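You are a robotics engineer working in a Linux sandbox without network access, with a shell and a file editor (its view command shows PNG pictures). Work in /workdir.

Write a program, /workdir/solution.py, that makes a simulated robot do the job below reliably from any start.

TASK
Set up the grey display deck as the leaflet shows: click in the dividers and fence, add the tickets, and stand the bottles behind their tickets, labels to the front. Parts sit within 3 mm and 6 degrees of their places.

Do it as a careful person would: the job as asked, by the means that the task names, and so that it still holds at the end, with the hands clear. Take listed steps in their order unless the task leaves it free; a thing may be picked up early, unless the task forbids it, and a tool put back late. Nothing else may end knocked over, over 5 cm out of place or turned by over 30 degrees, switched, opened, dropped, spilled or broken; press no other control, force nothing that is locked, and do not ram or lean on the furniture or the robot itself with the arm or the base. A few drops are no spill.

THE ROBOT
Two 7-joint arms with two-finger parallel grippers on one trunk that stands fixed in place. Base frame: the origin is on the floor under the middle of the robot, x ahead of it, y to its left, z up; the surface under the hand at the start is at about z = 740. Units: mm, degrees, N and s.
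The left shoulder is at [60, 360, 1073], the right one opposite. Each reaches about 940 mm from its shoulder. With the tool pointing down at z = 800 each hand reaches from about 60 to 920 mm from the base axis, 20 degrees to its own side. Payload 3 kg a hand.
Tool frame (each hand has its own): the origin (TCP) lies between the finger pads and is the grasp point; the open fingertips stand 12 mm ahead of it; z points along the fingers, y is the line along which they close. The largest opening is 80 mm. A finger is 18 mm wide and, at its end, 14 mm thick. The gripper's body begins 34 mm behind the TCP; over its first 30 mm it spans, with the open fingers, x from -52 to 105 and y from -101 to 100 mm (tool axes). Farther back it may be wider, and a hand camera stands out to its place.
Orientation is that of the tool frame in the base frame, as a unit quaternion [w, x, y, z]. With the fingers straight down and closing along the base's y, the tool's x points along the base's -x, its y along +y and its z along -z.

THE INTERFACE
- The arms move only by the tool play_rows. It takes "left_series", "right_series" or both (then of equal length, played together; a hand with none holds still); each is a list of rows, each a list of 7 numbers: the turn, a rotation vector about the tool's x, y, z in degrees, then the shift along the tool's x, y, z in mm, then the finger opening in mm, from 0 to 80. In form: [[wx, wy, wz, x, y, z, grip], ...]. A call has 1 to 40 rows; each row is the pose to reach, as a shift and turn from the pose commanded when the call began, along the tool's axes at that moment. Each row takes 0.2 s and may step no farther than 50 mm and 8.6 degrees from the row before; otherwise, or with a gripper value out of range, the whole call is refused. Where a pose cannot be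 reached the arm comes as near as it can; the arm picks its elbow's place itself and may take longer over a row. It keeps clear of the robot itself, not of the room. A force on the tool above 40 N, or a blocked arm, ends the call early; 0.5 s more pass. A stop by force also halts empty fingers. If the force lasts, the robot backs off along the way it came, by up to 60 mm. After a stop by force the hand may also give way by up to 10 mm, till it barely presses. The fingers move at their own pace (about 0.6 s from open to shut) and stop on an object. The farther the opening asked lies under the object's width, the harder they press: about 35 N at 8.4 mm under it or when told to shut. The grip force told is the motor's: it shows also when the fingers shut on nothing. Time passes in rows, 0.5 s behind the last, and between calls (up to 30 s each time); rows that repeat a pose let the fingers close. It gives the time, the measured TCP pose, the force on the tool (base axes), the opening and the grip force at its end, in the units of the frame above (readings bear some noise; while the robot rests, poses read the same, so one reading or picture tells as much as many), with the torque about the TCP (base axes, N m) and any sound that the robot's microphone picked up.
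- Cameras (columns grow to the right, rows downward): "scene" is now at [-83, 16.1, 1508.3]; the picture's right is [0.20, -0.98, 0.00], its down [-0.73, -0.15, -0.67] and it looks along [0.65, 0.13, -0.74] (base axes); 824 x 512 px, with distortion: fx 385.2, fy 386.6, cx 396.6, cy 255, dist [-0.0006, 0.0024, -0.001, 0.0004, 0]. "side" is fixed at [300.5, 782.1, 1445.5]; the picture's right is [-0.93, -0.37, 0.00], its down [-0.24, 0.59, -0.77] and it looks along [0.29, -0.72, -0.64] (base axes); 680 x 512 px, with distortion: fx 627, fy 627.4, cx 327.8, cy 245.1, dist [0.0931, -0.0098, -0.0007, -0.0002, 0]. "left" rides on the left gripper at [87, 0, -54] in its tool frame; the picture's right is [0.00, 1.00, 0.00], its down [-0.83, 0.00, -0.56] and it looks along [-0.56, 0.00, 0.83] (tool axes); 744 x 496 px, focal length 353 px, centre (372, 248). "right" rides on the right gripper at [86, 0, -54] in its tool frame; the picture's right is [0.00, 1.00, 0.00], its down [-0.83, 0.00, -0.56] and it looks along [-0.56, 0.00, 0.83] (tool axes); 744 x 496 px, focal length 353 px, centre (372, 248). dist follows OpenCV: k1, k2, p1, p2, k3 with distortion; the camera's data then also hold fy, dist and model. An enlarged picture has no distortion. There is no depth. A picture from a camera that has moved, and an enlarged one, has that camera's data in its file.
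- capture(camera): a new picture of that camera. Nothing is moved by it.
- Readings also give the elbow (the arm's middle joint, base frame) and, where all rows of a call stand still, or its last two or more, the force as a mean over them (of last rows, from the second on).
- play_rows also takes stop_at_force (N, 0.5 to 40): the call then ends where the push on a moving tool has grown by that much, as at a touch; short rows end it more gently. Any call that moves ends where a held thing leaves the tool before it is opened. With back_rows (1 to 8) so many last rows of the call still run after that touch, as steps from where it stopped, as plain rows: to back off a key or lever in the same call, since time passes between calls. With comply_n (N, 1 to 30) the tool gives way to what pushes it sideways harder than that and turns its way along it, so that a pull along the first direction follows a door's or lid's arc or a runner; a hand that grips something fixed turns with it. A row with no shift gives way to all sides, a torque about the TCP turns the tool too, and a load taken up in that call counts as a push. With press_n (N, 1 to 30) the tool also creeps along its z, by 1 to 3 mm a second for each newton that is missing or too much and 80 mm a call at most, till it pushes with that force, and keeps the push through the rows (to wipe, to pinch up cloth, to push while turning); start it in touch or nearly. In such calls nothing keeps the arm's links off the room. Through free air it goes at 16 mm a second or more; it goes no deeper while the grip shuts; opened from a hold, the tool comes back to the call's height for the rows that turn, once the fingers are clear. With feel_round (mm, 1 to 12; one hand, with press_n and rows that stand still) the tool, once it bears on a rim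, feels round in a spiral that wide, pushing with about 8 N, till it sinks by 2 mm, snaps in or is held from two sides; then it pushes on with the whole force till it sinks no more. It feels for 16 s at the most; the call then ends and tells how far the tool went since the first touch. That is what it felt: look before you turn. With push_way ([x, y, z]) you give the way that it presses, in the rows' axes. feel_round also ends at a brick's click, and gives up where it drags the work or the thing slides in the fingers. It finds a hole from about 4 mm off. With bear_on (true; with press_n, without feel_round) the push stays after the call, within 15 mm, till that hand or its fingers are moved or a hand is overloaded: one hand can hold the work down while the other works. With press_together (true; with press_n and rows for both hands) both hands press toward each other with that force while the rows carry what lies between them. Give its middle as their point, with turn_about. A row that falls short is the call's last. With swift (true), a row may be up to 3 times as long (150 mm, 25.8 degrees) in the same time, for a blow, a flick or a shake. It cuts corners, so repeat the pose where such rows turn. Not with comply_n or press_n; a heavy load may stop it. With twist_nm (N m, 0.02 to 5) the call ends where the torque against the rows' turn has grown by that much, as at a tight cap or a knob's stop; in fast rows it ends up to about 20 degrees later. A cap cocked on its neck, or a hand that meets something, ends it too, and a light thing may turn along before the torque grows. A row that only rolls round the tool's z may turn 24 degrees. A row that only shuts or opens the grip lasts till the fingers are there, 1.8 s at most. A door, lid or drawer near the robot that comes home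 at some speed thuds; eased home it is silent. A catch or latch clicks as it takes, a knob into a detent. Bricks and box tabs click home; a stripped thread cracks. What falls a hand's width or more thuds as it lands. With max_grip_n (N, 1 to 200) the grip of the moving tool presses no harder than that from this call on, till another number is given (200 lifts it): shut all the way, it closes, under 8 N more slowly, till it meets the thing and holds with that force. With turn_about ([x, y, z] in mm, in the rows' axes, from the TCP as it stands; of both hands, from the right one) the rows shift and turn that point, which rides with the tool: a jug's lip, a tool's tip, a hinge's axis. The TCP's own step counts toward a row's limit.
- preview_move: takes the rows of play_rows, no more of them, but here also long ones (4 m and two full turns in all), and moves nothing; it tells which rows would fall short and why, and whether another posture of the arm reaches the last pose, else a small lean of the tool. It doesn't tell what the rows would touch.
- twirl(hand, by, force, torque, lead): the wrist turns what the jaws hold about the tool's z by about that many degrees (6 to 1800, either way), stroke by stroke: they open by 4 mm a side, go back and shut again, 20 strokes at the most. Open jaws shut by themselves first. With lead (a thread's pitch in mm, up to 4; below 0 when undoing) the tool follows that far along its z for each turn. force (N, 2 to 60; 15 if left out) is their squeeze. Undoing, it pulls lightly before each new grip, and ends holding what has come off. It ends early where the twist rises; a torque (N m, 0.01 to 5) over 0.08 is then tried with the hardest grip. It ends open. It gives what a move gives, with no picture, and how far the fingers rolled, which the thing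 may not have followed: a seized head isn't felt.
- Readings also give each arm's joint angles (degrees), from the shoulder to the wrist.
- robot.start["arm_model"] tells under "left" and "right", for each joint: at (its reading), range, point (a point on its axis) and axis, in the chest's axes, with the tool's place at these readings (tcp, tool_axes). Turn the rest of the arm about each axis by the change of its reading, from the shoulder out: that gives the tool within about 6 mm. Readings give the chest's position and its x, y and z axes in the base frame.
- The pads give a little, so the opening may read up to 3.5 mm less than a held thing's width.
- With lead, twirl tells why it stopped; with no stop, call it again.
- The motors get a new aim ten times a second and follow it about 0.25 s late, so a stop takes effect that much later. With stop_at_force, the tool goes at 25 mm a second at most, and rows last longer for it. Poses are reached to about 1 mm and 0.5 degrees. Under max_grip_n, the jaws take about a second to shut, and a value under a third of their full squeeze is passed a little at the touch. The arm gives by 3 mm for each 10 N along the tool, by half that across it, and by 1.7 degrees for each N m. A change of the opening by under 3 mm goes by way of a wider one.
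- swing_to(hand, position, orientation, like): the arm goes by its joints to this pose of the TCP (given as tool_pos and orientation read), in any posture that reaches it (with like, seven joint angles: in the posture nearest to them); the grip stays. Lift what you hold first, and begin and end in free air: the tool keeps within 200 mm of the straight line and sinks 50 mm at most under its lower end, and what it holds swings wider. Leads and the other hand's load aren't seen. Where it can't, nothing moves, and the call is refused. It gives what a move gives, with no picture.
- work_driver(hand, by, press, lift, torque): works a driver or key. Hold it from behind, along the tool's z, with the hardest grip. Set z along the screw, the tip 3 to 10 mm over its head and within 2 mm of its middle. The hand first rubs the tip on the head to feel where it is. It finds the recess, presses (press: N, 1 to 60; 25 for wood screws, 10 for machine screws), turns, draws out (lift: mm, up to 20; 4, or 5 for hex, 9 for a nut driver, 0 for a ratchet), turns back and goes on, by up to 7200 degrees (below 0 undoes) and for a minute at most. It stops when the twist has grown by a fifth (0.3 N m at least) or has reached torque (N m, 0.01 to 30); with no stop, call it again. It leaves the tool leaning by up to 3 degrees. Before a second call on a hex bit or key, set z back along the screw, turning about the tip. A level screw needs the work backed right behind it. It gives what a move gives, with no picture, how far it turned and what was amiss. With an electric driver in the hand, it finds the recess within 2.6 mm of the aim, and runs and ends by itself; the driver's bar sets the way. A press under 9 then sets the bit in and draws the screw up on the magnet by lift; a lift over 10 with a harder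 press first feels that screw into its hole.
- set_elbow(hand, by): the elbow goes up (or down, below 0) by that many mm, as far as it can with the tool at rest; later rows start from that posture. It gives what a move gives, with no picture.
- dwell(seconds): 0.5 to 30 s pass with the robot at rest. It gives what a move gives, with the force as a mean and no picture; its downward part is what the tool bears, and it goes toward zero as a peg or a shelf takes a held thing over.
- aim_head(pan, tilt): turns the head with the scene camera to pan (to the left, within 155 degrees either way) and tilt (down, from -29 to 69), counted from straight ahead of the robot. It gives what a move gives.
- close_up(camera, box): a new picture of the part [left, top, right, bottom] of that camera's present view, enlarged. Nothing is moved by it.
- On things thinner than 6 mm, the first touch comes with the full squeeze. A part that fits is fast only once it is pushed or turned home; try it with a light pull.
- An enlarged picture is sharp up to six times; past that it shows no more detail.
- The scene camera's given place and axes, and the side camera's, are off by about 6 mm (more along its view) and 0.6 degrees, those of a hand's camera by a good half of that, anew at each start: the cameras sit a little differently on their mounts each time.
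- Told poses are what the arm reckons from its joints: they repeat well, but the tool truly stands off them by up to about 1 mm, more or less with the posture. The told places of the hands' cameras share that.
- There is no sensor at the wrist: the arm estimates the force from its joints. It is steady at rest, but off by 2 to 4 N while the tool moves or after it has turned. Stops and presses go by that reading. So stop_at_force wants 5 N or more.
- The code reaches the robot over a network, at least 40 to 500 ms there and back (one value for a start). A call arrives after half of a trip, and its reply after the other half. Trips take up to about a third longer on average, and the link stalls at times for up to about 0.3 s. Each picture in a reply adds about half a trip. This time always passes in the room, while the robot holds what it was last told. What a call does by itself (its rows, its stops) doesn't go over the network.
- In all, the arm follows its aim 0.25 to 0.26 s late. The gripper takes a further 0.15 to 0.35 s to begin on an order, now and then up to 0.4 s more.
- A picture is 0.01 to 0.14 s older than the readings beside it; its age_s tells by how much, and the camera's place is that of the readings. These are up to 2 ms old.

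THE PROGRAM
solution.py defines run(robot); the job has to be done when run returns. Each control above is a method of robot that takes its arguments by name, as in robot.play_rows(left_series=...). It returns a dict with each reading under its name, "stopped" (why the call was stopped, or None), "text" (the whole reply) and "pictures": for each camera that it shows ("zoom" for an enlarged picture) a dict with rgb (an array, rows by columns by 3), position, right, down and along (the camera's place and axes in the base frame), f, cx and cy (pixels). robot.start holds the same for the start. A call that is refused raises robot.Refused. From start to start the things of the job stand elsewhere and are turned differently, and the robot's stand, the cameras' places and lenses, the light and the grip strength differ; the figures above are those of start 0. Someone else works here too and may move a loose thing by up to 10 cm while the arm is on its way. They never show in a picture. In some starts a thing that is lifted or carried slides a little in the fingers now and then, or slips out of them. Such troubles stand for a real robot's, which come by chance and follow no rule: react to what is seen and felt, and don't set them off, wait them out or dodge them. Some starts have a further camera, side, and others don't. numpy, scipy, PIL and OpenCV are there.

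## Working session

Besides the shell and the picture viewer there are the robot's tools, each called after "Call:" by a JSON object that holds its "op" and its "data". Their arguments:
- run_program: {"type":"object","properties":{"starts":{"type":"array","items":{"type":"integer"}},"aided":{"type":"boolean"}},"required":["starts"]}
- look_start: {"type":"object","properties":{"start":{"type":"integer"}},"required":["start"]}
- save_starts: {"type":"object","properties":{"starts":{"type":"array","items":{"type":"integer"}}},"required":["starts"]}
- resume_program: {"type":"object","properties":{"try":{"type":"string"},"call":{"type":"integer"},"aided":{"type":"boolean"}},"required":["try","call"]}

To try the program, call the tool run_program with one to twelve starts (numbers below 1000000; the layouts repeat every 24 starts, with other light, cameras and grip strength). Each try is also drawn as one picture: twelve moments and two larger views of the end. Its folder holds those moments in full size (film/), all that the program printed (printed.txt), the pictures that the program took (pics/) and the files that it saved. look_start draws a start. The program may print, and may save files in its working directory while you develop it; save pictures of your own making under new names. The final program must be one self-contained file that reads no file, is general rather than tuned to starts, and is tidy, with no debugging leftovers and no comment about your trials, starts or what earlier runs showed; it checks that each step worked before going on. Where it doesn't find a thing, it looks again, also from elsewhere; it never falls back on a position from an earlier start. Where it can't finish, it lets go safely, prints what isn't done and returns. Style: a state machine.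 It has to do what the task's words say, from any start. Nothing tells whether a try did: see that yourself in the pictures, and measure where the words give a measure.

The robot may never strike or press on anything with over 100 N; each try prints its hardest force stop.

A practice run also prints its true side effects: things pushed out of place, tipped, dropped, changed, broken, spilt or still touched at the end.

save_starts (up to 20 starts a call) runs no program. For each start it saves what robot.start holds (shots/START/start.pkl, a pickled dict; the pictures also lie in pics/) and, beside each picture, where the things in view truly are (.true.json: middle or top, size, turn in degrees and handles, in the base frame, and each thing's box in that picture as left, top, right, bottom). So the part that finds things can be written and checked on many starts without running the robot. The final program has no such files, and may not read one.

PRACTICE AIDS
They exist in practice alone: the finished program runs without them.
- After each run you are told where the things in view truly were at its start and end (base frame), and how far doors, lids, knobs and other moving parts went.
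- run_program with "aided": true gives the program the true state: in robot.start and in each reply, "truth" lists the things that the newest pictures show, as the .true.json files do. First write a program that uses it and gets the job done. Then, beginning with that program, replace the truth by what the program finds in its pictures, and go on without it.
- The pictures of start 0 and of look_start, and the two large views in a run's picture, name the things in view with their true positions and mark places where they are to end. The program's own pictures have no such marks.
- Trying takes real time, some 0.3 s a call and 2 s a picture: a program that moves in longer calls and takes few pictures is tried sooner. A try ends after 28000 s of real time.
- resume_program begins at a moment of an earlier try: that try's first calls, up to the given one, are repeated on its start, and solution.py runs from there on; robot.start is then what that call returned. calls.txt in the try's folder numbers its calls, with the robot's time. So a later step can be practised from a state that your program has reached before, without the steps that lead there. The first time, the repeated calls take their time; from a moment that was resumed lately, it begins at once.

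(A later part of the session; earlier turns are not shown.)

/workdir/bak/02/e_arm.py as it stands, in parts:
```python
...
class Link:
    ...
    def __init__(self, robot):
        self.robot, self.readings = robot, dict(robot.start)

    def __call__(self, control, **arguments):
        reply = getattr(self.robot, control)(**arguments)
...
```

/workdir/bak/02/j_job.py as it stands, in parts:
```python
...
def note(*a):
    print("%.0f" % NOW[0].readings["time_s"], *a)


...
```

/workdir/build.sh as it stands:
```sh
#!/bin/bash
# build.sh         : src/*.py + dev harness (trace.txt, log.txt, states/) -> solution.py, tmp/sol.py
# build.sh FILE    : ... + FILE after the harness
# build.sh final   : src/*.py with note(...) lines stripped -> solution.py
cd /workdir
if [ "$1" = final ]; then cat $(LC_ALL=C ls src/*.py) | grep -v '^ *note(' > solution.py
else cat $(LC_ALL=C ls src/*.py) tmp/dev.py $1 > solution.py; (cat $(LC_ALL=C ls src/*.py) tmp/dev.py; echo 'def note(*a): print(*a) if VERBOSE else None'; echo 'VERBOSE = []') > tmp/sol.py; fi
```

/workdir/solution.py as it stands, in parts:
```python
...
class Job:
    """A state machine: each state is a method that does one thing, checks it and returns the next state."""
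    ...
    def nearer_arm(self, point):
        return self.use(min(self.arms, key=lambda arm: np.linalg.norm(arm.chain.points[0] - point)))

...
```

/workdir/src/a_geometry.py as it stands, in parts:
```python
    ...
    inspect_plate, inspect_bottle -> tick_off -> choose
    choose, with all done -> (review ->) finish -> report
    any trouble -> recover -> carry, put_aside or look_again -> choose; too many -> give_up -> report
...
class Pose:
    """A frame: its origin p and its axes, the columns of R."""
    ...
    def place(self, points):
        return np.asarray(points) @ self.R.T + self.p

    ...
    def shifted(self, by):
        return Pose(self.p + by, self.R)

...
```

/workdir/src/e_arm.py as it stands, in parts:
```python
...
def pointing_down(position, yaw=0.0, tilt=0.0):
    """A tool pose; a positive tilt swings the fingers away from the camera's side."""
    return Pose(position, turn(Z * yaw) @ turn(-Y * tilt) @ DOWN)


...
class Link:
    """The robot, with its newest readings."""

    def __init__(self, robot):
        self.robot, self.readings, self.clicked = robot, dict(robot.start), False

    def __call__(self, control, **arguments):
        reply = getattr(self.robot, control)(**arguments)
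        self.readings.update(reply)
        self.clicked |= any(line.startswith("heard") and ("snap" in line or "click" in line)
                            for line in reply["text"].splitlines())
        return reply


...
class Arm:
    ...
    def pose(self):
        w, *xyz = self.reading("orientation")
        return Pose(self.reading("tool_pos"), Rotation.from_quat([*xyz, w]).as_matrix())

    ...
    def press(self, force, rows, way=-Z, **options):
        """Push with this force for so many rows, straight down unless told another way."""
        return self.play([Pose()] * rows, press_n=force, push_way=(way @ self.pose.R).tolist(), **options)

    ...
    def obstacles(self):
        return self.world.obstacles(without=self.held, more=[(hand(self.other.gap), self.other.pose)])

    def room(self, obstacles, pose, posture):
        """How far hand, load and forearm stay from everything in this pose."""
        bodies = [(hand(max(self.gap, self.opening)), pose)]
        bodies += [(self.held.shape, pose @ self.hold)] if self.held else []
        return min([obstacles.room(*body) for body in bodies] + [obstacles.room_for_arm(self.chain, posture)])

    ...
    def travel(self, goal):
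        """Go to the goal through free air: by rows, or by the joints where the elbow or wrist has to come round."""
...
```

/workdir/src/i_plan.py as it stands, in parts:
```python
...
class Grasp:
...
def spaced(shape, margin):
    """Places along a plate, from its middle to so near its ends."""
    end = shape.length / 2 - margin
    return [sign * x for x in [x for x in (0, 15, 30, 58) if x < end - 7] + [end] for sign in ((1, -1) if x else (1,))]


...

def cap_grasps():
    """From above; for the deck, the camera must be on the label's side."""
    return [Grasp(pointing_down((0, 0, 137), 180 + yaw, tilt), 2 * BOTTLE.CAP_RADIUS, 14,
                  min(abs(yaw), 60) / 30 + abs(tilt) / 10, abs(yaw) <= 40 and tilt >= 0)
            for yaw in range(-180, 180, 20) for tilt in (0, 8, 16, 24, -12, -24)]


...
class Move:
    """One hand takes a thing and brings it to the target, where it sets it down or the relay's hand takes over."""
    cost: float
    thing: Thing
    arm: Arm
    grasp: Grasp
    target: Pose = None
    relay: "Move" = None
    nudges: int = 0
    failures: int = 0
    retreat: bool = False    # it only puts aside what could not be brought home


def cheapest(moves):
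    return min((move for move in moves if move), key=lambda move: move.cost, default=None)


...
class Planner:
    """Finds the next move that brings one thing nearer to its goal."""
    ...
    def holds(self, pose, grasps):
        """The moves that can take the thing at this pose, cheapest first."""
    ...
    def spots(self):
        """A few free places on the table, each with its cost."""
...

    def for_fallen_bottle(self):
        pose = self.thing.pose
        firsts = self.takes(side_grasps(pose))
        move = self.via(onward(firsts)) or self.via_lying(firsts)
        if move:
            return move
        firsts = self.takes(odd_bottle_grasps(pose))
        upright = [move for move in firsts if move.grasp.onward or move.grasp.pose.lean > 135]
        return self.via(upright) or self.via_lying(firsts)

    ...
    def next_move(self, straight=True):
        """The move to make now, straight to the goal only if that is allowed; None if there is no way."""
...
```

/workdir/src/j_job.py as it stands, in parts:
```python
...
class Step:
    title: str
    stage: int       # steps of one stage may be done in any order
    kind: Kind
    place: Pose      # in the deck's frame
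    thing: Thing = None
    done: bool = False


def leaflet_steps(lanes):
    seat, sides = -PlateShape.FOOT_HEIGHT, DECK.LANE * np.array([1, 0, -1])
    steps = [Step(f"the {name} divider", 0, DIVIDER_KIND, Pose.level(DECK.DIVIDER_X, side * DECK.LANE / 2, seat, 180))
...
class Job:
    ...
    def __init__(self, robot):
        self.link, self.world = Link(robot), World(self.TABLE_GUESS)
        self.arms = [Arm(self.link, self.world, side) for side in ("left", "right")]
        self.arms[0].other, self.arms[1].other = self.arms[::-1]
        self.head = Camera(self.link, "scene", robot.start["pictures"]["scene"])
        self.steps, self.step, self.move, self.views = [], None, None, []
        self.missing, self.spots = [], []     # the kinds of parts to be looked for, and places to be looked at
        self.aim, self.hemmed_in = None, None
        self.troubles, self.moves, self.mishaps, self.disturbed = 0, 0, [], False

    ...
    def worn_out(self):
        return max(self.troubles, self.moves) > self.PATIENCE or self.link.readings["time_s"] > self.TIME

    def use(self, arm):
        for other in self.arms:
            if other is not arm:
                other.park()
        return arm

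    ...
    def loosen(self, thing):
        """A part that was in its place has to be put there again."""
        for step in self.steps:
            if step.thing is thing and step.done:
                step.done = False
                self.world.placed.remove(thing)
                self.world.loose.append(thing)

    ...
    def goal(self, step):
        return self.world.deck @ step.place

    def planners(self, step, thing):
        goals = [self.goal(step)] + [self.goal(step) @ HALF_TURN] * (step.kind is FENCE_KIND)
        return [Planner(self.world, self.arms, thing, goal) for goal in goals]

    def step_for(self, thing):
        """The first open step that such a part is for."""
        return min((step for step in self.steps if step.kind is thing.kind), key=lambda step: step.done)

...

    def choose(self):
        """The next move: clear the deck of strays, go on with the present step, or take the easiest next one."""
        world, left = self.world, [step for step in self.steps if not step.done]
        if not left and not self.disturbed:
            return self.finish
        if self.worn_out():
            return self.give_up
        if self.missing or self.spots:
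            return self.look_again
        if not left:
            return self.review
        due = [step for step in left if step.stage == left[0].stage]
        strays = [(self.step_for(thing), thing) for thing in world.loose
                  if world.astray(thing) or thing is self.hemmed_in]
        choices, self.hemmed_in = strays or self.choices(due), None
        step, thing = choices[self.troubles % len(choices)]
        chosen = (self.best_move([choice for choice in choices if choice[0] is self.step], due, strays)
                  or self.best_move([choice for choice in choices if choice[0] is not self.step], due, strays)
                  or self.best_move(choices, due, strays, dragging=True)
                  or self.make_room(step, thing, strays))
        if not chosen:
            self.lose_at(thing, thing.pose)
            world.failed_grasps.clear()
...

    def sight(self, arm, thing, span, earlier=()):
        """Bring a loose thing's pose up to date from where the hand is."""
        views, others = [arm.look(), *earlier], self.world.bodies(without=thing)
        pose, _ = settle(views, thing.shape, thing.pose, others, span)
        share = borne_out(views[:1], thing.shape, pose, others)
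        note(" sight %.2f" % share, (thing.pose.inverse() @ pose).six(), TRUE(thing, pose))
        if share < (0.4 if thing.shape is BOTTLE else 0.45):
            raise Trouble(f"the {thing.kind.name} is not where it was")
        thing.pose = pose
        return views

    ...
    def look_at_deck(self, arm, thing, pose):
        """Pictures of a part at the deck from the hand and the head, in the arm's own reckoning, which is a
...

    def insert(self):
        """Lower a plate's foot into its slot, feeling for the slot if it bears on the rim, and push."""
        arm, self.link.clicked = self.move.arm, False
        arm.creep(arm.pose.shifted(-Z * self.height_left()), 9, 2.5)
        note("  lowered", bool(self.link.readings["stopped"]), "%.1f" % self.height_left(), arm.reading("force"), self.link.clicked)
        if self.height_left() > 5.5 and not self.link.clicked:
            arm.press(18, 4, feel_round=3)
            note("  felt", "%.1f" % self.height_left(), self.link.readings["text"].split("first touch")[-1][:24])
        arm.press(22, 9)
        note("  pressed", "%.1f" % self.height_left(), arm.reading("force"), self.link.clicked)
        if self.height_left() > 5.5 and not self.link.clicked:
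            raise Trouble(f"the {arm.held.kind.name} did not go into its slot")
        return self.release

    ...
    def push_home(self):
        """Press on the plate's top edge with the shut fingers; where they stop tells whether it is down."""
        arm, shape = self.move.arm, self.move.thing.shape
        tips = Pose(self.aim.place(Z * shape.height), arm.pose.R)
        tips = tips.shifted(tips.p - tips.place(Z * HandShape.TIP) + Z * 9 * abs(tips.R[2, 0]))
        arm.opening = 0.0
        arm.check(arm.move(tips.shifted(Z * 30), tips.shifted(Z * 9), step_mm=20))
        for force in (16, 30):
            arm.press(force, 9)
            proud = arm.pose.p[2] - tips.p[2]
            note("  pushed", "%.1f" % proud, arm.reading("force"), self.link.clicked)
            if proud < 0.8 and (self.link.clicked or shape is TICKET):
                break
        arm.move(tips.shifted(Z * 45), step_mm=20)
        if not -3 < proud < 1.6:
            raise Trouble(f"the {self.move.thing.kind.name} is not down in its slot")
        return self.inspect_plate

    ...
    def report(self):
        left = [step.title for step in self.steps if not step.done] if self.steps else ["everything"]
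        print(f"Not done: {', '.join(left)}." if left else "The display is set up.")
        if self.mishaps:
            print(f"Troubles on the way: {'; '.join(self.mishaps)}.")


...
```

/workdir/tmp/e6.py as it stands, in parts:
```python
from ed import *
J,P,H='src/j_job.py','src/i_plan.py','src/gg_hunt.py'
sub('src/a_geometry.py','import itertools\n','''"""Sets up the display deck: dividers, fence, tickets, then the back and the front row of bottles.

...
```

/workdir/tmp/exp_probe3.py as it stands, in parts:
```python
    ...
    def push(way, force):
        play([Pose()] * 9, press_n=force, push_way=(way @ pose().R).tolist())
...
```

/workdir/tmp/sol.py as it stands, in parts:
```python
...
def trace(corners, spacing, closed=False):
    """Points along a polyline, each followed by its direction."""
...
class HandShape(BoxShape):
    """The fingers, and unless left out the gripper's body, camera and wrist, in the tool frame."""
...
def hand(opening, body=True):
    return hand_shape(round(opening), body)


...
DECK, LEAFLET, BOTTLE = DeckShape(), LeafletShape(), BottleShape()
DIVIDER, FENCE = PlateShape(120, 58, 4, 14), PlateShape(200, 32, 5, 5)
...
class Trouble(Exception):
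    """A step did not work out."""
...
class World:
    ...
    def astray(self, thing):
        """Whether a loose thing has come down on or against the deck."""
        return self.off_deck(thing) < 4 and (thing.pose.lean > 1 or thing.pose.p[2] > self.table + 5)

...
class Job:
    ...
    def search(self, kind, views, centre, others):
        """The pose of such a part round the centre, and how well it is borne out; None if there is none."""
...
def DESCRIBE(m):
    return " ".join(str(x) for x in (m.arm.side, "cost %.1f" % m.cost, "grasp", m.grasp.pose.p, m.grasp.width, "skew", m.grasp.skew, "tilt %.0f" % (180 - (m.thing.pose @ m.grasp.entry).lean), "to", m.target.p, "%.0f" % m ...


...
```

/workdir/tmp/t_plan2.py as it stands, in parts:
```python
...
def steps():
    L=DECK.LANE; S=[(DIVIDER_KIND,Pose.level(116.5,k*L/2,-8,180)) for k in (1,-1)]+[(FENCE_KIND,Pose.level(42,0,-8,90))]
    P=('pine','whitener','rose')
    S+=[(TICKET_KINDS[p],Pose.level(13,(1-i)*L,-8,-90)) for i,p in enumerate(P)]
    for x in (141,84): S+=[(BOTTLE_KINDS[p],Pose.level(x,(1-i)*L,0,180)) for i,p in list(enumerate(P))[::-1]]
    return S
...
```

```bash
cd /workdir && python3 - <<'EOF'
def edit(p, pairs):
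    s=open(p).read()
    for a,b in pairs:
        assert s.count(a)==1,(a,s.count(a))
        s=s.replace(a,b)
    open(p,'w').write(s)

edit('src/e_arm.py', [
('''    """The robot, with its newest readings."""
''','''    """The robot, with its newest readings and a count of the clicks and pops that it has heard."""
'''),
('''        self.robot, self.readings, self.clicked = robot, dict(robot.start), False
''','''        self.robot, self.readings = robot, dict(robot.start)
        self.clicks, self.pops = 0, 0     # a divider or the fence clicks as it takes, and pops as it lets go
'''),
('''        self.clicked |= any(line.startswith("heard") and ("snap" in line or "click" in line)
                            for line in reply["text"].splitlines())
''','''        heard = " ".join(line for line in reply["text"].splitlines() if line.startswith("heard"))
        self.clicks += heard.count("snap") + heard.count("click")
        self.pops += heard.count("pop")
'''),
])

edit('src/i_plan.py', [
('''def cap_grasps():
''','''def fingertips_on(point, R):
    """The pose in which the shut fingers, turned so, rest on a point."""
    return Pose(point - R[:, 2] * HandShape.TIP + Z * 9 * abs(R[2, 0]), R)


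def top_presses(shape, x):
    """The shut fingers on a standing plate's top edge, so far from its middle; they lean only along the plate."""
    turns = [(yaw, tilt) for yaw in (0, 180) for tilt in (0, 15, -15, 30, -30)] + [(90, 0), (-90, 0)]
    return [Grasp(fingertips_on(np.array([x, 0, shape.height]), pointing_down(Z, yaw, tilt).R), 0, 0,
                  abs(x) / 30 + abs(tilt) / 20, False) for yaw, tilt in turns]


def cap_grasps():
'''),
('''    retreat: bool = False    # it only puts aside what could not be brought home
''','''    retreat: bool = False    # it only puts aside what could not be brought home
    along: float = 0.0       # how far from a plate's middle the fingers press it home
'''),
('''    def for_fallen_bottle(self):
''','''    def press(self):
        """The move that presses a plate home where it stands in its slot; None if the hand has no room."""
        shape = self.thing.shape
        moves = [replace(move, target=self.goal, along=x) for x in spaced(shape, 0) if abs(x) < shape.length / 2 - 15
                 for move in self.holds(self.goal, top_presses(shape, x))]
        return cheapest(move for move in moves if all(
            self.obstacles.room(hand(0), (self.goal @ move.grasp.pose).shifted(Z * rise)) > 6
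            for rise in range(0, 150, 15)))

    def for_fallen_bottle(self):
'''),
])

edit('src/j_job.py', [
('''    done: bool = False

''','''    done: bool = False
    clicks: int = 0  # those heard, and the pops, before its plate was last pushed in
    pops: int = 0

'''),
('''        self.aim, self.hemmed_in = None, None
''','''        self.aim, self.hemmed_in, self.pops = None, None, 0
'''),
('''    def choose(self):
        """The next move: clear the deck of strays, go on with the present step, or take the easiest next one."""
        world, left = self.world, [step for step in self.steps if not step.done]
        if not left and not self.disturbed:
            return self.finish
        if self.worn_out():
            return self.give_up
        if self.missing or self.spots:
            return self.look_again
        if not left:
            return self.review
        due = [step for step in left if step.stage == left[0].stage]
        strays = [(self.step_for(thing), thing) for thing in world.loose
                  if world.astray(thing) or thing is self.hemmed_in]
''','''    def doubtful(self):
        """While a click is owing, the steps whose divider or fence may have popped loose since it was pushed in."""
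        clicked = [step for step in self.steps if step.done and step.kind.shape in (DIVIDER, FENCE)]
        owing = len(clicked) > self.link.clicks - self.link.pops
        return [step for step in clicked[::-1] if owing and step.pops < self.link.pops]

    def choose(self):
        """The next move: clear the deck of strays, go on with the present step, or take the easiest next one."""
        world, left, doubtful = self.world, [step for step in self.steps if not step.done], self.doubtful()
        if not (left or doubtful or self.disturbed):
            return self.finish
        if self.worn_out():
            return self.give_up
        if doubtful and self.pops < self.link.pops:
            self.pops = self.link.pops
            self.mishaps.append("a divider or the fence popped loose")
            self.spots.append(world.deck.place((70, 0, 0)))
        if self.missing or self.spots:
            return self.look_again
        strays = [(self.step_for(thing), thing) for thing in world.loose
                  if world.astray(thing) or thing is self.hemmed_in]
        if doubtful and not strays:
            return self.firm_up
        if not left:
            return self.review
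        due = [step for step in left if step.stage == left[0].stage]
'''),
('''    def sight(self, arm, thing, span, earlier=()):
''','''    def firm_up(self):
        """Press a doubtful plate home again; if the hand can get at none, take a bottle out of its way."""
        world = self.world
        self.moves += 1
        for step in self.doubtful():
            self.move = self.planners(step, step.thing)[0].press()
            if self.move:
                note("== FIRM", step.title, DESCRIBE(self.move))
                self.loosen(step.thing)
                self.step, step.clicks, step.pops = step, self.link.clicks, self.link.pops
                arm = self.use(self.move.arm)
                arm.opening = 0.0
                arm.travel((self.move.target @ self.move.grasp.pose).shifted(Z * 45))
                self.look_at_deck(arm, step.thing, self.move.target)
                return self.push_home
        for step in self.steps[::-1]:
            if step.done and step.kind.shape is BOTTLE:
                self.move = Planner(world, self.arms, step.thing, self.goal(step), step.thing.pose.p).next_move(False)
                if self.move:
                    note("== OUT", step.title, DESCRIBE(self.move))
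                    self.loosen(step.thing)
                    return self.approach
        raise Trouble("there is no way to press the loose part home")

    def sight(self, arm, thing, span, earlier=()):
'''),
('''    def insert(self):
        """Lower a plate's foot into its slot, feeling for the slot if it bears on the rim, and push."""
        arm, self.link.clicked = self.move.arm, False
''','''    def clicked(self):
        return self.link.clicks > self.step.clicks

    def insert(self):
        """Lower a plate's foot into its slot, feeling for the slot if it bears on the rim, and push."""
        arm, self.step.clicks, self.step.pops = self.move.arm, self.link.clicks, self.link.pops
'''),
('''        tips = Pose(self.aim.place(Z * shape.height), arm.pose.R)
        tips = tips.shifted(tips.p - tips.place(Z * HandShape.TIP) + Z * 9 * abs(tips.R[2, 0]))
''','''        tips = fingertips_on(self.aim.place((self.move.along, 0, shape.height)), arm.pose.R)
'''),
('''        left = [step.title for step in self.steps if not step.done] if self.steps else ["everything"]
''','''        left = [step.title for step in self.steps if not step.done or step in self.doubtful()]
        left = left if self.steps else ["everything"]
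'''),
])
s=open('src/j_job.py').read().replace("self.link.clicked","self.clicked()")
open('src/j_job.py','w').write(s)
edit('src/a_geometry.py', [
('''    choose, with all done''','''    choose, after a pop   -> look_again -> choose -> firm_up -> push_home, or approach to take a bottle out
    choose, with all done'''),
])
EOF
grep -n "clicked" src/*.py; grep -n "self.step\b" src/j_job.py; ./build.sh; python3 tmp/lint.py; awk 'length>120' src/*.py | grep -v "^ *note("
```

```text
src/j_job.py:292:        clicked = [step for step in self.steps if step.done and step.kind.shape in (DIVIDER, FENCE)]
src/j_job.py:293:        owing = len(clicked) > self.link.clicks - self.link.pops
src/j_job.py:294:        return [step for step in clicked[::-1] if owing and step.pops < self.link.pops]
src/j_job.py:544:    def clicked(self):
src/j_job.py:551:        note("  lowered", bool(self.link.readings["stopped"]), "%.1f" % self.height_left(), arm.reading("force"), self.clicked())
src/j_job.py:552:        if self.height_left() > 5.5 and not self.clicked():
src/j_job.py:556:        note("  pressed", "%.1f" % self.height_left(), arm.reading("force"), self.clicked())
src/j_job.py:557:        if self.height_left() > 5.5 and not self.clicked():
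src/j_job.py:583:        return self.inspect_plate if self.clicked() else self.push_home
src/j_job.py:594:            note("  pushed", "%.1f" % proud, arm.reading("force"), self.clicked())
src/j_job.py:595:            if proud < 0.8 and (self.clicked() or shape is TICKET):
41:        self.steps, self.step, self.move, self.views = [], None, None, []
318:        chosen = (self.best_move([choice for choice in choices if choice[0] is self.step], due, strays)
319:                  or self.best_move([choice for choice in choices if choice[0] is not self.step], due, strays)
329:            self.step, step.thing = step, self.move.thing
342:                self.step, step.clicks, step.pops = step, self.link.clicks, self.link.pops
545:        return self.link.clicks > self.step.clicks
549:        arm, self.step.clicks, self.step.pops = self.move.arm, self.link.clicks, self.link.pops
651:        self.step.done, self.move, self.troubles, self.moves = True, None, 0, 0
unused def __matmul__
unused local edges {'eye'}
unused def __call__
attrs never read set()
2668 lines
```

```bash
cd /workdir && cat > tmp/exp_pop.py <<'EOF'


CASES = {150: None}
plain_tick = Job.tick_off


def case_for(job):
    if not hasattr(job, "case"):
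        cases = eval(open("/workdir/tmp/pop_cases.txt").read())
        key = (round(job.world.deck.p[0] / 50) * 50 - 12, round(job.world.deck.p[1] / 50) * 50)
        job.case, job.hidden = cases.get(key), 0
        note("DROP case", key, job.case)
    return job.case


def pop(job, index):
    step = job.steps[index]
    goal, shape = job.goal(step), step.kind.shape
    arm = job.nearer_arm(goal.p)
    deck = job.world.deck
    if shape is FENCE:
        spot, way = pointing_down(deck.place((28, 75, 24 + 6)), deck.yaw), deck.R @ X
    else:
        side = np.sign(step.place.p[1])
        spot, way = pointing_down(deck.place((112, side * (35.4 + 19), 50 + 6)), deck.yaw), deck.R @ Y * -side
    arm.opening = 0.0
    arm.travel(spot.shifted(Z * 50))
    arm.move(spot, step_mm=15)
    before = job.link.pops
    for i in range(1, 30):
        arm.move(spot.shifted(way * 0.5 * i))
        if job.link.pops > before:
            break
    arm.move(spot, step_mm=10)
    arm.move(spot.shifted(Z * 60), step_mm=20)
    job.hidden, job.link.pops = job.link.pops - before, before
    note("DROP popped", step.title, job.hidden, "after", i)


def tick_and_pop(self):
    state = plain_tick(self)
    case, done = case_for(self), sum(step.done for step in self.steps)
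    if case and not getattr(self, "popped", False) and done == case[1]:
        self.popped = True
        pop(self, case[0])
    if case and self.hidden and done >= case[2]:
        self.link.pops, self.hidden = self.link.pops + self.hidden, 0
        note("DROP revealed")
    return state


tick_and_pop.__name__ = "tick_off"
Job.tick_off = tick_and_pop
EOF
cat > tmp/pop_cases.txt <<'EOF'
{(688, 50): (0, 6, 12), (638, 150): (2, 6, 12), (638, -50): (1, 6, 9), (588, 100): (2, 3, 10), (588, 0): (1, 6, 11)}
EOF
./build.sh tmp/exp_pop.py && python3 -m py_compile solution.py
```

```text
(no output)
```

Call:
{"op": "run_program", "data": {"starts": [254,243,250,251,252,306]}}

```text
start 254: the program ran to its end; ended at 1190 s after 742 calls; force stops 0; side effects: none; picture: runs/044_start254/film.png
truly, at the start (base frame, mm): pine price ticket middle [591.0, 60.0, 759.0], turned 35.0 degrees; small pine disinfectant bottle middle [726.0, 231.0, 762.0], turned -88.0 degrees; small pine disinfectant bottle middle [739.0, 422.0, 763.0], turned -84.0 degrees; whitener price ticket middle [630.0, 111.0, 759.0], turned -164.0 degrees; small fabric whitener bottle middle [639.0, 331.0, 762.0], turned -92.0 degrees; small fabric whitener bottle middle [611.0, -175.0, 762.0], turned -171.0 degrees; rose price ticket middle [636.0, 152.0, 759.0], turned -172.0 degrees; small rose floor cleaner bottle middle [885.0, 386.0, 763.0], turned 172.0 degrees; small rose floor cleaner bottle middle [851.0, 249.0, 811.0], turned 41.0 degrees; lane divider middle [805.0, -114.0, 769.0], turned -85.0 degrees; lane divider middle [805.0, -183.0, 769.0], turned -106.0 degrees; front fence middle [853.0, -264.0, 756.0], turned -22.0 degrees
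truly, at the end (base frame, mm): pine price ticket middle [701.0, 121.0, 769.0], turned -90.0 degrees; small pine disinfectant bottle middle [772.0, 120.0, 829.0], turned -89.0 degrees; small pine disinfectant bottle middle [829.0, 120.0, 829.0], turned -91.0 degrees; whitener price ticket middle [701.0, 50.0, 769.0], turned -90.0 degrees; small fabric whitener bottle middle [828.0, 52.0, 829.0], turned -88.0 degrees; small fabric whitener bottle middle [772.0, 50.0, 829.0], turned -90.0 degrees; rose price ticket middle [701.0, -20.0, 769.0], turned -90.0 degrees; small rose floor cleaner bottle middle [773.0, -20.0, 829.0], turned -90.0 degrees; small rose floor cleaner bottle middle [828.0, -21.0, 829.0], turned -92.0 degrees; lane divider middle [804.0, 15.0, 779.0], turned -90.0 degrees; lane divider middle [804.0, 86.0, 779.0], turned -90.0 degrees; front fence middle [730.0, 50.0, 766.0], turned 90.0 degrees
The display is set up.
Troubles on the way: a divider or the fence popped loose.

start 243: the program ran to its end; ended at 1239 s after 694 calls; force stops 0; side effects: none; picture: runs/044_start243/film.png
truly, at the start (base frame, mm): pine price ticket middle [559.0, 139.0, 759.0], turned -152.0 degrees; small pine disinfectant bottle middle [627.0, 322.0, 762.0], turned -92.0 degrees; small pine disinfectant bottle middle [608.0, 525.0, 763.0], turned -83.0 degrees; whitener price ticket middle [582.0, 55.0, 759.0], turned -80.0 degrees; small fabric whitener bottle middle [648.0, 416.0, 762.0], turned -86.0 degrees; small fabric whitener bottle middle [601.0, -64.0, 762.0], turned -179.0 degrees; rose price ticket middle [598.0, 207.0, 759.0], turned -93.0 degrees; small rose floor cleaner bottle middle [874.0, 481.0, 763.0], turned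 -173.0 degrees; small rose floor cleaner bottle middle [779.0, 392.0, 811.0], turned 165.0 degrees; lane divider middle [718.0, -14.0, 769.0], turned -95.0 degrees; lane divider middle [726.0, -66.0, 769.0], turned -101.0 degrees; front fence middle [843.0, -148.0, 756.0], turned 24.0 degrees
truly, at the end (base frame, mm): pine price ticket middle [651.0, 221.0, 769.0], turned -90.0 degrees; small pine disinfectant bottle middle [780.0, 221.0, 829.0], turned -90.0 degrees; small pine disinfectant bottle middle [722.0, 221.0, 829.0], turned -89.0 degrees; whitener price ticket middle [651.0, 150.0, 769.0], turned -90.0 degrees; small fabric whitener bottle middle [722.0, 151.0, 829.0], turned -89.0 degrees; small fabric whitener bottle middle [780.0, 151.0, 829.0], turned -90.0 degrees; rose price ticket middle [651.0, 79.0, 769.0], turned -90.0 degrees; small rose floor cleaner bottle middle [720.0, 80.0, 829.0], turned -90.0 degrees; small rose floor cleaner bottle middle [780.0, 79.0, 829.0], turned -91.0 degrees; lane divider middle [754.0, 186.0, 779.0], turned -90.0 degrees; lane divider middle [754.0, 115.0, 779.0], turned -90.0 degrees; front fence middle [680.0, 150.0, 766.0], turned 90.0 degrees; offer peg middle [610.0, 658.0, 752.0], turned 90.0 degrees
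The display is set up.
Troubles on the way: the left arm was stopped: stopped in row 9 (left hand): the held thing left the tool; the commanded pose is now the measured one; the left arm was stopped: stopped in row 2 (left hand): the held thing left the tool; the commanded pose is now the measured one; a divider or the fence popped loose.

start 250: the program ran to its end; ended at 1013 s after 580 calls; force stops 0; side effects: none; picture: runs/044_start250/film.png
truly, at the start (base frame, mm): pine price ticket middle [590.0, -76.0, 759.0], turned -65.0 degrees; small pine disinfectant bottle middle [681.0, 142.0, 762.0], turned -89.0 degrees; small pine disinfectant bottle middle [668.0, 315.0, 763.0], turned -92.0 degrees; whitener price ticket middle [595.0, -149.0, 759.0], turned -105.0 degrees; small fabric whitener bottle middle [682.0, 222.0, 762.0], turned -97.0 degrees; small fabric whitener bottle middle [511.0, -159.0, 762.0], turned -174.0 degrees; rose price ticket middle [554.0, 1.0, 759.0], turned -161.0 degrees; small rose floor cleaner bottle middle [900.0, 260.0, 763.0], turned 169.0 degrees; small rose floor cleaner bottle middle [806.0, 151.0, 811.0], turned 42.0 degrees; lane divider middle [689.0, -218.0, 769.0], turned -114.0 degrees; lane divider middle [751.0, -287.0, 769.0], turned -91.0 degrees; front fence middle [703.0, -322.0, 756.0], turned 3.0 degrees; offer peg middle [610.0, 458.0, 752.0], turned 90.0 degrees; thumb nut middle [730.0, 393.0, 747.0], turned 90.0 degrees; offer peg middle [670.0, 458.0, 752.0], turned 90.0 degrees
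truly, at the end (base frame, mm): pine price ticket middle [651.0, 20.0, 769.0], turned -90.0 degrees; small pine disinfectant bottle middle [723.0, 21.0, 829.0], turned -90.0 degrees; small pine disinfectant bottle middle [778.0, 21.0, 829.0], turned -88.0 degrees; whitener price ticket middle [651.0, -50.0, 769.0], turned -90.0 degrees; small fabric whitener bottle middle [722.0, -50.0, 829.0], turned -89.0 degrees; small fabric whitener bottle middle [779.0, -49.0, 829.0], turned -91.0 degrees; rose price ticket middle [651.0, -120.0, 769.0], turned -90.0 degrees; small rose floor cleaner bottle middle [721.0, -121.0, 829.0], turned -90.0 degrees; small rose floor cleaner bottle middle [779.0, -121.0, 829.0], turned -91.0 degrees; lane divider middle [755.0, -85.0, 779.0], turned -90.0 degrees; lane divider middle [755.0, -15.0, 779.0], turned -90.0 degrees; front fence middle [680.0, -50.0, 766.0], turned 90.0 degrees; drink mix name block middle [610.0, 545.0, 756.0], turned -85.0 degrees; offer peg middle [610.0, 458.0, 752.0], turned 90.0 degrees
The display is set up.
Troubles on the way: the left arm was stopped: stopped in row 4 (left hand): the held thing left the tool; the commanded pose is now the measured one; a divider or the fence popped loose.

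start 251: the program ran to its end; ended at 916 s after 530 calls; force stops 1, the hardest at 40 N; side effects: none; picture: runs/044_start251/film.png
truly, at the start (base frame, mm): pine price ticket middle [524.0, 136.0, 759.0], turned -95.0 degrees; small pine disinfectant bottle middle [570.0, 279.0, 762.0], turned -95.0 degrees; small pine disinfectant bottle middle [620.0, 458.0, 763.0], turned -89.0 degrees; whitener price ticket middle [539.0, 27.0, 759.0], turned -34.0 degrees; small fabric whitener bottle middle [619.0, 368.0, 762.0], turned -90.0 degrees; small fabric whitener bottle middle [461.0, -41.0, 762.0], turned -177.0 degrees; rose price ticket middle [480.0, 191.0, 759.0], turned 0.0 degrees; small rose floor cleaner bottle middle [845.0, 425.0, 763.0], turned -156.0 degrees; small rose floor cleaner bottle middle [719.0, 286.0, 811.0], turned 55.0 degrees; lane divider middle [647.0, -69.0, 769.0], turned -116.0 degrees; lane divider middle [737.0, -136.0, 769.0], turned -92.0 degrees; front fence middle [738.0, -208.0, 756.0], turned -26.0 degrees; offer peg middle [560.0, 608.0, 752.0], turned 90.0 degrees; thumb nut middle [680.0, 543.0, 747.0], turned 90.0 degrees; offer peg middle [620.0, 608.0, 752.0], turned 90.0 degrees
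truly, at the end (base frame, mm): pine price ticket middle [601.0, 171.0, 769.0], turned -90.0 degrees; small pine disinfectant bottle middle [730.0, 170.0, 829.0], turned -91.0 degrees; small pine disinfectant bottle middle [673.0, 172.0, 829.0], turned -89.0 degrees; whitener price ticket middle [601.0, 101.0, 769.0], turned -90.0 degrees; small fabric whitener bottle middle [728.0, 101.0, 829.0], turned -89.0 degrees; small fabric whitener bottle middle [672.0, 101.0, 829.0], turned -90.0 degrees; rose price ticket middle [601.0, 30.0, 769.0], turned -90.0 degrees; small rose floor cleaner bottle middle [672.0, 30.0, 829.0], turned -90.0 degrees; small rose floor cleaner bottle middle [728.0, 29.0, 829.0], turned -91.0 degrees; lane divider middle [704.0, 136.0, 779.0], turned -90.0 degrees; lane divider middle [704.0, 65.0, 779.0], turned -90.0 degrees; front fence middle [630.0, 100.0, 766.0], turned 90.0 degrees; offer peg middle [560.0, 608.0, 752.0], turned 90.0 degrees; drink mix name block middle [560.0, 695.0, 756.0], turned -85.0 degrees; offer peg middle [620.0, 608.0, 752.0], turned 90.0 degrees
The display is set up.
Troubles on the way: a divider or the fence popped loose.

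start 252: the program ran to its end; ended at 1057 s after 595 calls; force stops 0; side effects: none; picture: runs/044_start252/film.png
truly, at the start (base frame, mm): pine price ticket middle [522.0, 9.0, 759.0], turned -63.0 degrees; small pine disinfectant bottle middle [601.0, 184.0, 762.0], turned -84.0 degrees; small pine disinfectant bottle middle [620.0, 351.0, 763.0], turned -97.0 degrees; whitener price ticket middle [563.0, -114.0, 759.0], turned -150.0 degrees; small fabric whitener bottle middle [626.0, 263.0, 762.0], turned -91.0 degrees; small fabric whitener bottle middle [448.0, -127.0, 762.0], turned -164.0 degrees; rose price ticket middle [510.0, 99.0, 759.0], turned -80.0 degrees; small rose floor cleaner bottle middle [857.0, 316.0, 763.0], turned 157.0 degrees; small rose floor cleaner bottle middle [755.0, 185.0, 811.0], turned 40.0 degrees; lane divider middle [721.0, -169.0, 769.0], turned -85.0 degrees; lane divider middle [624.0, -238.0, 769.0], turned -92.0 degrees; front fence middle [769.0, -302.0, 756.0], turned 6.0 degrees; thumb nut middle [680.0, 443.0, 747.0], turned 90.0 degrees; offer peg middle [560.0, 508.0, 752.0], turned 90.0 degrees
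truly, at the end (base frame, mm): pine price ticket middle [601.0, 71.0, 769.0], turned -90.0 degrees; small pine disinfectant bottle middle [729.0, 71.0, 829.0], turned -88.0 degrees; small pine disinfectant bottle middle [671.0, 70.0, 829.0], turned -91.0 degrees; whitener price ticket middle [601.0, 0.0, 769.0], turned -90.0 degrees; small fabric whitener bottle middle [729.0, 1.0, 829.0], turned -90.0 degrees; small fabric whitener bottle middle [673.0, 0.0, 829.0], turned -90.0 degrees; rose price ticket middle [601.0, -70.0, 769.0], turned -90.0 degrees; small rose floor cleaner bottle middle [671.0, -70.0, 829.0], turned -90.0 degrees; small rose floor cleaner bottle middle [729.0, -71.0, 829.0], turned -90.0 degrees; lane divider middle [705.0, -35.0, 779.0], turned -90.0 degrees; lane divider middle [705.0, 35.0, 779.0], turned -90.0 degrees; front fence middle [630.0, 0.0, 766.0], turned 90.0 degrees; offer peg middle [560.0, 508.0, 752.0], turned 90.0 degrees; drink mix name block middle [560.0, 595.0, 756.0], turned -85.0 degrees; offer peg middle [620.0, 508.0, 752.0], turned 90.0 degrees; pine name block middle [632.0, 595.0, 756.0], turned -88.0 degrees
The display is set up.
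Troubles on the way: a divider or the fence popped loose.

start 306: the program ran to its end; ended at 834 s after 491 calls; force stops 0; side effects: none; picture: runs/044_start306/film.png
truly, at the start (base frame, mm): pine price ticket middle [560.0, 28.0, 759.0], turned -175.0 degrees; small pine disinfectant bottle middle [620.0, 231.0, 762.0], turned -90.0 degrees; small pine disinfectant bottle middle [646.0, 422.0, 763.0], turned -82.0 degrees; whitener price ticket middle [490.0, 29.0, 759.0], turned -83.0 degrees; small fabric whitener bottle middle [617.0, 319.0, 762.0], turned -88.0 degrees; small fabric whitener bottle middle [537.0, -202.0, 762.0], turned 154.0 degrees; rose price ticket middle [518.0, 141.0, 759.0], turned -106.0 degrees; small rose floor cleaner bottle middle [820.0, 366.0, 763.0], turned -172.0 degrees; small rose floor cleaner bottle middle [755.0, 235.0, 811.0], turned 40.0 degrees; lane divider middle [691.0, -137.0, 769.0], turned -91.0 degrees; lane divider middle [675.0, -196.0, 769.0], turned -85.0 degrees; front fence middle [770.0, -244.0, 756.0], turned 5.0 degrees; thumb nut middle [680.0, 493.0, 747.0], turned 90.0 degrees; offer peg middle [560.0, 558.0, 752.0], turned 90.0 degrees; offer peg middle [620.0, 558.0, 752.0], turned 90.0 degrees
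truly, at the end (base frame, mm): pine price ticket middle [601.0, 121.0, 769.0], turned -90.0 degrees; small pine disinfectant bottle middle [673.0, 121.0, 829.0], turned -91.0 degrees; small pine disinfectant bottle middle [729.0, 121.0, 829.0], turned -89.0 degrees; whitener price ticket middle [601.0, 51.0, 769.0], turned -90.0 degrees; small fabric whitener bottle middle [730.0, 51.0, 829.0], turned -90.0 degrees; small fabric whitener bottle middle [673.0, 50.0, 829.0], turned -91.0 degrees; rose price ticket middle [601.0, -20.0, 769.0], turned -90.0 degrees; small rose floor cleaner bottle middle [673.0, -21.0, 829.0], turned -91.0 degrees; small rose floor cleaner bottle middle [730.0, -20.0, 829.0], turned -91.0 degrees; lane divider middle [704.0, 86.0, 779.0], turned -90.0 degrees; lane divider middle [704.0, 15.0, 779.0], turned -90.0 degrees; front fence middle [630.0, 50.0, 766.0], turned 90.0 degrees; offer peg middle [560.0, 558.0, 752.0], turned 90.0 degrees; drink mix name block middle [560.0, 645.0, 756.0], turned -85.0 degrees; offer peg middle [620.0, 558.0, 752.0], turned 90.0 degrees
The display is set up.
Troubles on the way: the rose bottle slipped out of the fingers.
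```

```bash
cd /workdir; for r in runs/044_start{254,243,250,251,252}; do echo "=== $r"; grep -A400 "DROP popped" $r/log.txt | grep "DROP\|FIRM\|OUT\|pushed\|^[0-9]* [0-9]*s [a-z_]*: " | cut -c1-170 | tail -22; done; grep -n "hardest" runs/044_start251/trace.txt | head -2 | cut -c1-420
```

```text
=== runs/044_start254
226 388s DROP popped the left divider 1 after 12
561 885s DROP revealed
569 903s == OUT the front rose bottle right cost 4.0 grasp [  0.   0. 137.] 27.4 skew 0.0 tilt 8 to [ 697.4 -199.   740.2] -72 
585 942s == OUT the front whitener bottle left cost 3.2 grasp [  0.   0. 137.] 27.4 skew 0.0 tilt 0 to [562.3  25.9 740.2] 72 
602 979s == FIRM the fence right cost 3.2 grasp [-58.   0.  44.] 0 skew 0.0 tilt 0 to [729.3  51.  750.2] 90 
608 997s   pushed -1.1 [-8.2 -2.3 16.2] False
609 999s   pushed -1.1 [-15.4  -8.1  30.8] False
613 1004s == OUT the front pine bottle left cost 2.0 grasp [  0.   0. 137.] 27.4 skew 0.0 tilt 0 to [697.2 296.  740.2] 96 
627 1036s == FIRM the right divider left cost 2.4 grasp [33.1 -0.  71.9] 0 skew 0.0 tilt 15 to [803.8  15.6 750.2] -180 
632 1046s   pushed -0.2 [-5.5  3.1 16.8] False
633 1048s   pushed -0.3 [-12.9   7.5  30.8] False
637 1053s == FIRM the left divider left cost 2.2 grasp [33.1 -0.  71.9] 0 skew 0.0 tilt 15 to [803.8  86.4 750.2] -180 
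642 1062s   pushed -0.4 [-6.6  2.7 16.2] True
=== runs/044_start243
293 576s DROP popped the fence 1 after 8
547 994s DROP revealed
555 1013s == OUT the front rose bottle left cost 2.0 grasp [  0.   0. 137.] 27.4 skew 0.0 tilt 0 to [603.8 -85.4 740. ] 96 
570 1047s == OUT the front whitener bottle left cost 1.9 grasp [  0.   0. 137.] 27.4 skew 0.0 tilt 0 to [708.4 394.7 740. ] 120 
583 1080s == FIRM the fence left cost 2.9 grasp [-58.   0.  44.] 0 skew 0.0 tilt 0 to [680.6 149.7 750. ] 90 
588 1092s   pushed -0.6 [-11.1   3.5  16.7] True
=== runs/044_start250
220 412s DROP popped the right divider 1 after 13
320 588s take: the left arm was stopped: stopped in row 4 (left hand): the held thing left the tool; the commanded pose is now the measured one 
383 692s DROP revealed
392 708s == FIRM the fence right cost 0.3 grasp [ 0.  0. 44.] 0 skew 0.0 tilt 0 to [679.8 -51.8 750.1] 90 
397 724s   pushed -0.6 [-6.  -3.  15.4] False
398 727s   pushed -0.7 [-12.4  -7.6  30. ] False
402 732s == FIRM the right divider right cost 2.2 grasp [33.1 -0.  71.9] 0 skew 0.0 tilt 15 to [754.3 -87.3 750.1] 180 
407 742s   pushed -0.1 [-6.  -4.  14.9] True
=== runs/044_start251
138 259s DROP popped the fence 1 after 15
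163 300s   pushed -1.2 [-3.4 -2.9 16.4] False
190 344s   pushed -1.2 [-3.1 -2.4 16.3] False
220 390s   pushed -0.6 [-2.3  2.  14.9] False
393 679s DROP revealed
401 698s == FIRM the fence left cost 2.9 grasp [-58.   0.  44.] 0 skew 0.0 tilt 0 to [629.8  99.5 750.5] 90 
407 715s   pushed -0.5 [-5.   4.4 15.7] True
=== runs/044_start252
216 382s DROP popped the right divider 1 after 11
431 750s DROP revealed
442 774s == OUT the front whitener bottle left cost 2.0 grasp [  0.   0. 137.] 27.4 skew 0.0 tilt 0 to [463.9 -85.4 739.4] 48 
456 817s == FIRM the fence right cost 2.9 grasp [-58.   0.  44.] 0 skew 0.0 tilt 0 to [630.8  -0.3 749.4] 90 
463 838s   pushed 0.3 [-5.9 -4.2 16.2] False
464 840s   pushed 0.2 [-11.3  -8.   30.8] False
468 846s == OUT the front pine bottle left cost 1.5 grasp [  0.   0. 137.] 27.4 skew 0.0 tilt 0 to [643.7 244.7 739.4] 96 
482 881s == FIRM the right divider right cost 2.2 grasp [33.1 -0.  71.9] 0 skew 0.0 tilt 15 to [705.3 -35.6 749.4] -180 
489 896s   pushed 0.1 [-5.3 -4.  16.2] True
```

```bash
cd /workdir && r=runs/044_start251; grep -n "stopped\|heard" $r/trace.txt | cut -c1-330 | head -30; echo; python3 - <<'EOF'
import re
for l in open('/workdir/runs/044_start251/trace.txt'):
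    m=re.search(r' f\[([-\d ]+)\]',l)
    if m:
        f=[int(v) for v in m.group(1).split()]
        if sum(v*v for v in f)**.5>27: print(l[:260].rstrip())
EOF
```

```text
40:39 76s cpu0.0 play_rows l n30 p[655.2  99.3 770.9] z[   0    0 -100] q[ 19  43   4 102  -6  35  27] f[-2 -1 -1] gap 0.0 stop_at_force=6 | stopped in row 24 (left hand): the force on the tool changed by as much as was asked; the commanded pose now lies on the row's line, as far along as the tool got
94:65 146s cpu0.0 play_rows l n9 p[705.  135.3 801.7] z[  -1    0 -100] q[12 45  8 94 -8 43 23] f[-14   5  21] gap 3.7 press_n=22 | heard: snap
132:87 184s cpu0.0 play_rows r n5 p[703.9  65.1 802.7] z[  -1   -2 -100] q[ 27  63  11  60 -12  59  38] f[-2 -2  0] gap 3.7 stop_at_force=9 | heard: snap stopped in row 5 (right hand): the force on the tool changed by as much as was asked; the commanded pose now lies on the row's line, as far along as the tool got
172:111 222s cpu0.0 play_rows r n5 p[630.   99.8 781.4] z[   0    0 -100] q[ 20  59  26  77 -29  51 -37] f[0 0 2] gap 3.3 stop_at_force=9 | heard: snap
202:136 256s cpu0.0 play_rows l n1 p[620.8 174.6 786.4] z[  -1    1 -100] q[ 12  34   6 117  -8  30  23] f[-3 -1  0] gap 0.0  | heard: pop stopped in row 1 (left hand): the force on the tool passed its limit at 40 N (the readings are from after the stop); the commanded pose is now the measured one
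327:215 380s cpu0.0 play_rows l n5 p[601.5 169.9 780.4] z[   0   -1 -100] q[ 10  33   8 121  -9  26 -65] f[ 0 -1  1] gap 3.7 stop_at_force=9 | stopped in row 5 (left hand): the force on the tool changed by as much as was asked; the commanded pose now lies on the row's line, as far along as the tool got
410:268 487s cpu0.0 play_rows l n10 p[465.2 255.7 808. ] z[-91 -35 -20] q[  9  51  -8  97  28 111   9] f[ 1 -1 -1] gap 45.9 stop_at_force=8 | stopped in row 10 (left hand): the force on the tool changed by as much as was asked; the commanded pose now lies on the row's line, as far along as the tool got
465:302 549s cpu0.0 play_rows l n10 p[510.5 315.2 808.3] z[-96 -20 -21] q[  6  59  -8  80  17 120   4] f[ 0 -1  0] gap 45.9 stop_at_force=8 | stopped in row 10 (left hand): the force on the tool changed by as much as was asked; the commanded pose now lies on the row's line, as far along as the tool got
541:353 630s cpu0.0 play_rows l n9 p[598.4 361.1 809. ] z[-43 -88 -21] q[-26  57  11  86  40 100  31] f[1 0 0] gap 46.2 stop_at_force=8 | stopped in row 9 (left hand): the force on the tool changed by as much as was asked; the commanded pose now lies on the row's line, as far along as the tool got
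629:407 715s cpu0.0 play_rows l n9 p[629.2  41.6 794.8] z[   0    0 -100] q[ 24  41   6 102  -7  37  33] f[-5  4 16] gap 0.0 press_n=16 | heard: snap
655:425 752s cpu0.0 play_rows r n9 p[451.2 -32.1 809.4] z[-87  45 -20] q[16 52  6 96 45 98 27] f[0 0 1] gap 45.9 stop_at_force=8 | stopped in row 8 (right hand): the force on the tool changed by as much as was asked; the commanded pose now lies on the row's line, as far along as the tool got
715:464 812s cpu0.0 play_rows l n10 p[625.4 357.1 769.7] z[  -6   -7 -100] q[ 20  36 -19 118  28  34  27] f[ 0  2 -2] gap 46.2 stop_at_force=8 | stopped in row 8 (left hand): the force on the tool changed by as much as was asked; the commanded pose now lies on the row's line, as far along as the tool got
748:490 863s cpu0.0 play_rows l n9 p[584.1 363.1 808. ] z[-41 -89 -21] q[-26  55  10  90  41 100  30] f[1 1 1] gap 46.2 stop_at_force=8 | stopped in row 9 (left hand): the force on the tool changed by as much as was asked; the commanded pose now lies on the row's line, as far along as the tool got

88 186s cpu0.0 play_rows r n9 p[704.   65.2 802.7] z[  -1   -1 -100] q[ 27  63  11  60 -12  59  38] f[-13 -10  23] gap 3.7 press_n=22 |
135 255s cpu0.0 play_rows l n1 p[620.2 174.5 788.5] z[  -1    0 -100] q[ 11  34   7 117  -7  30  23] f[-30   3  11] gap 0.0  |
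```

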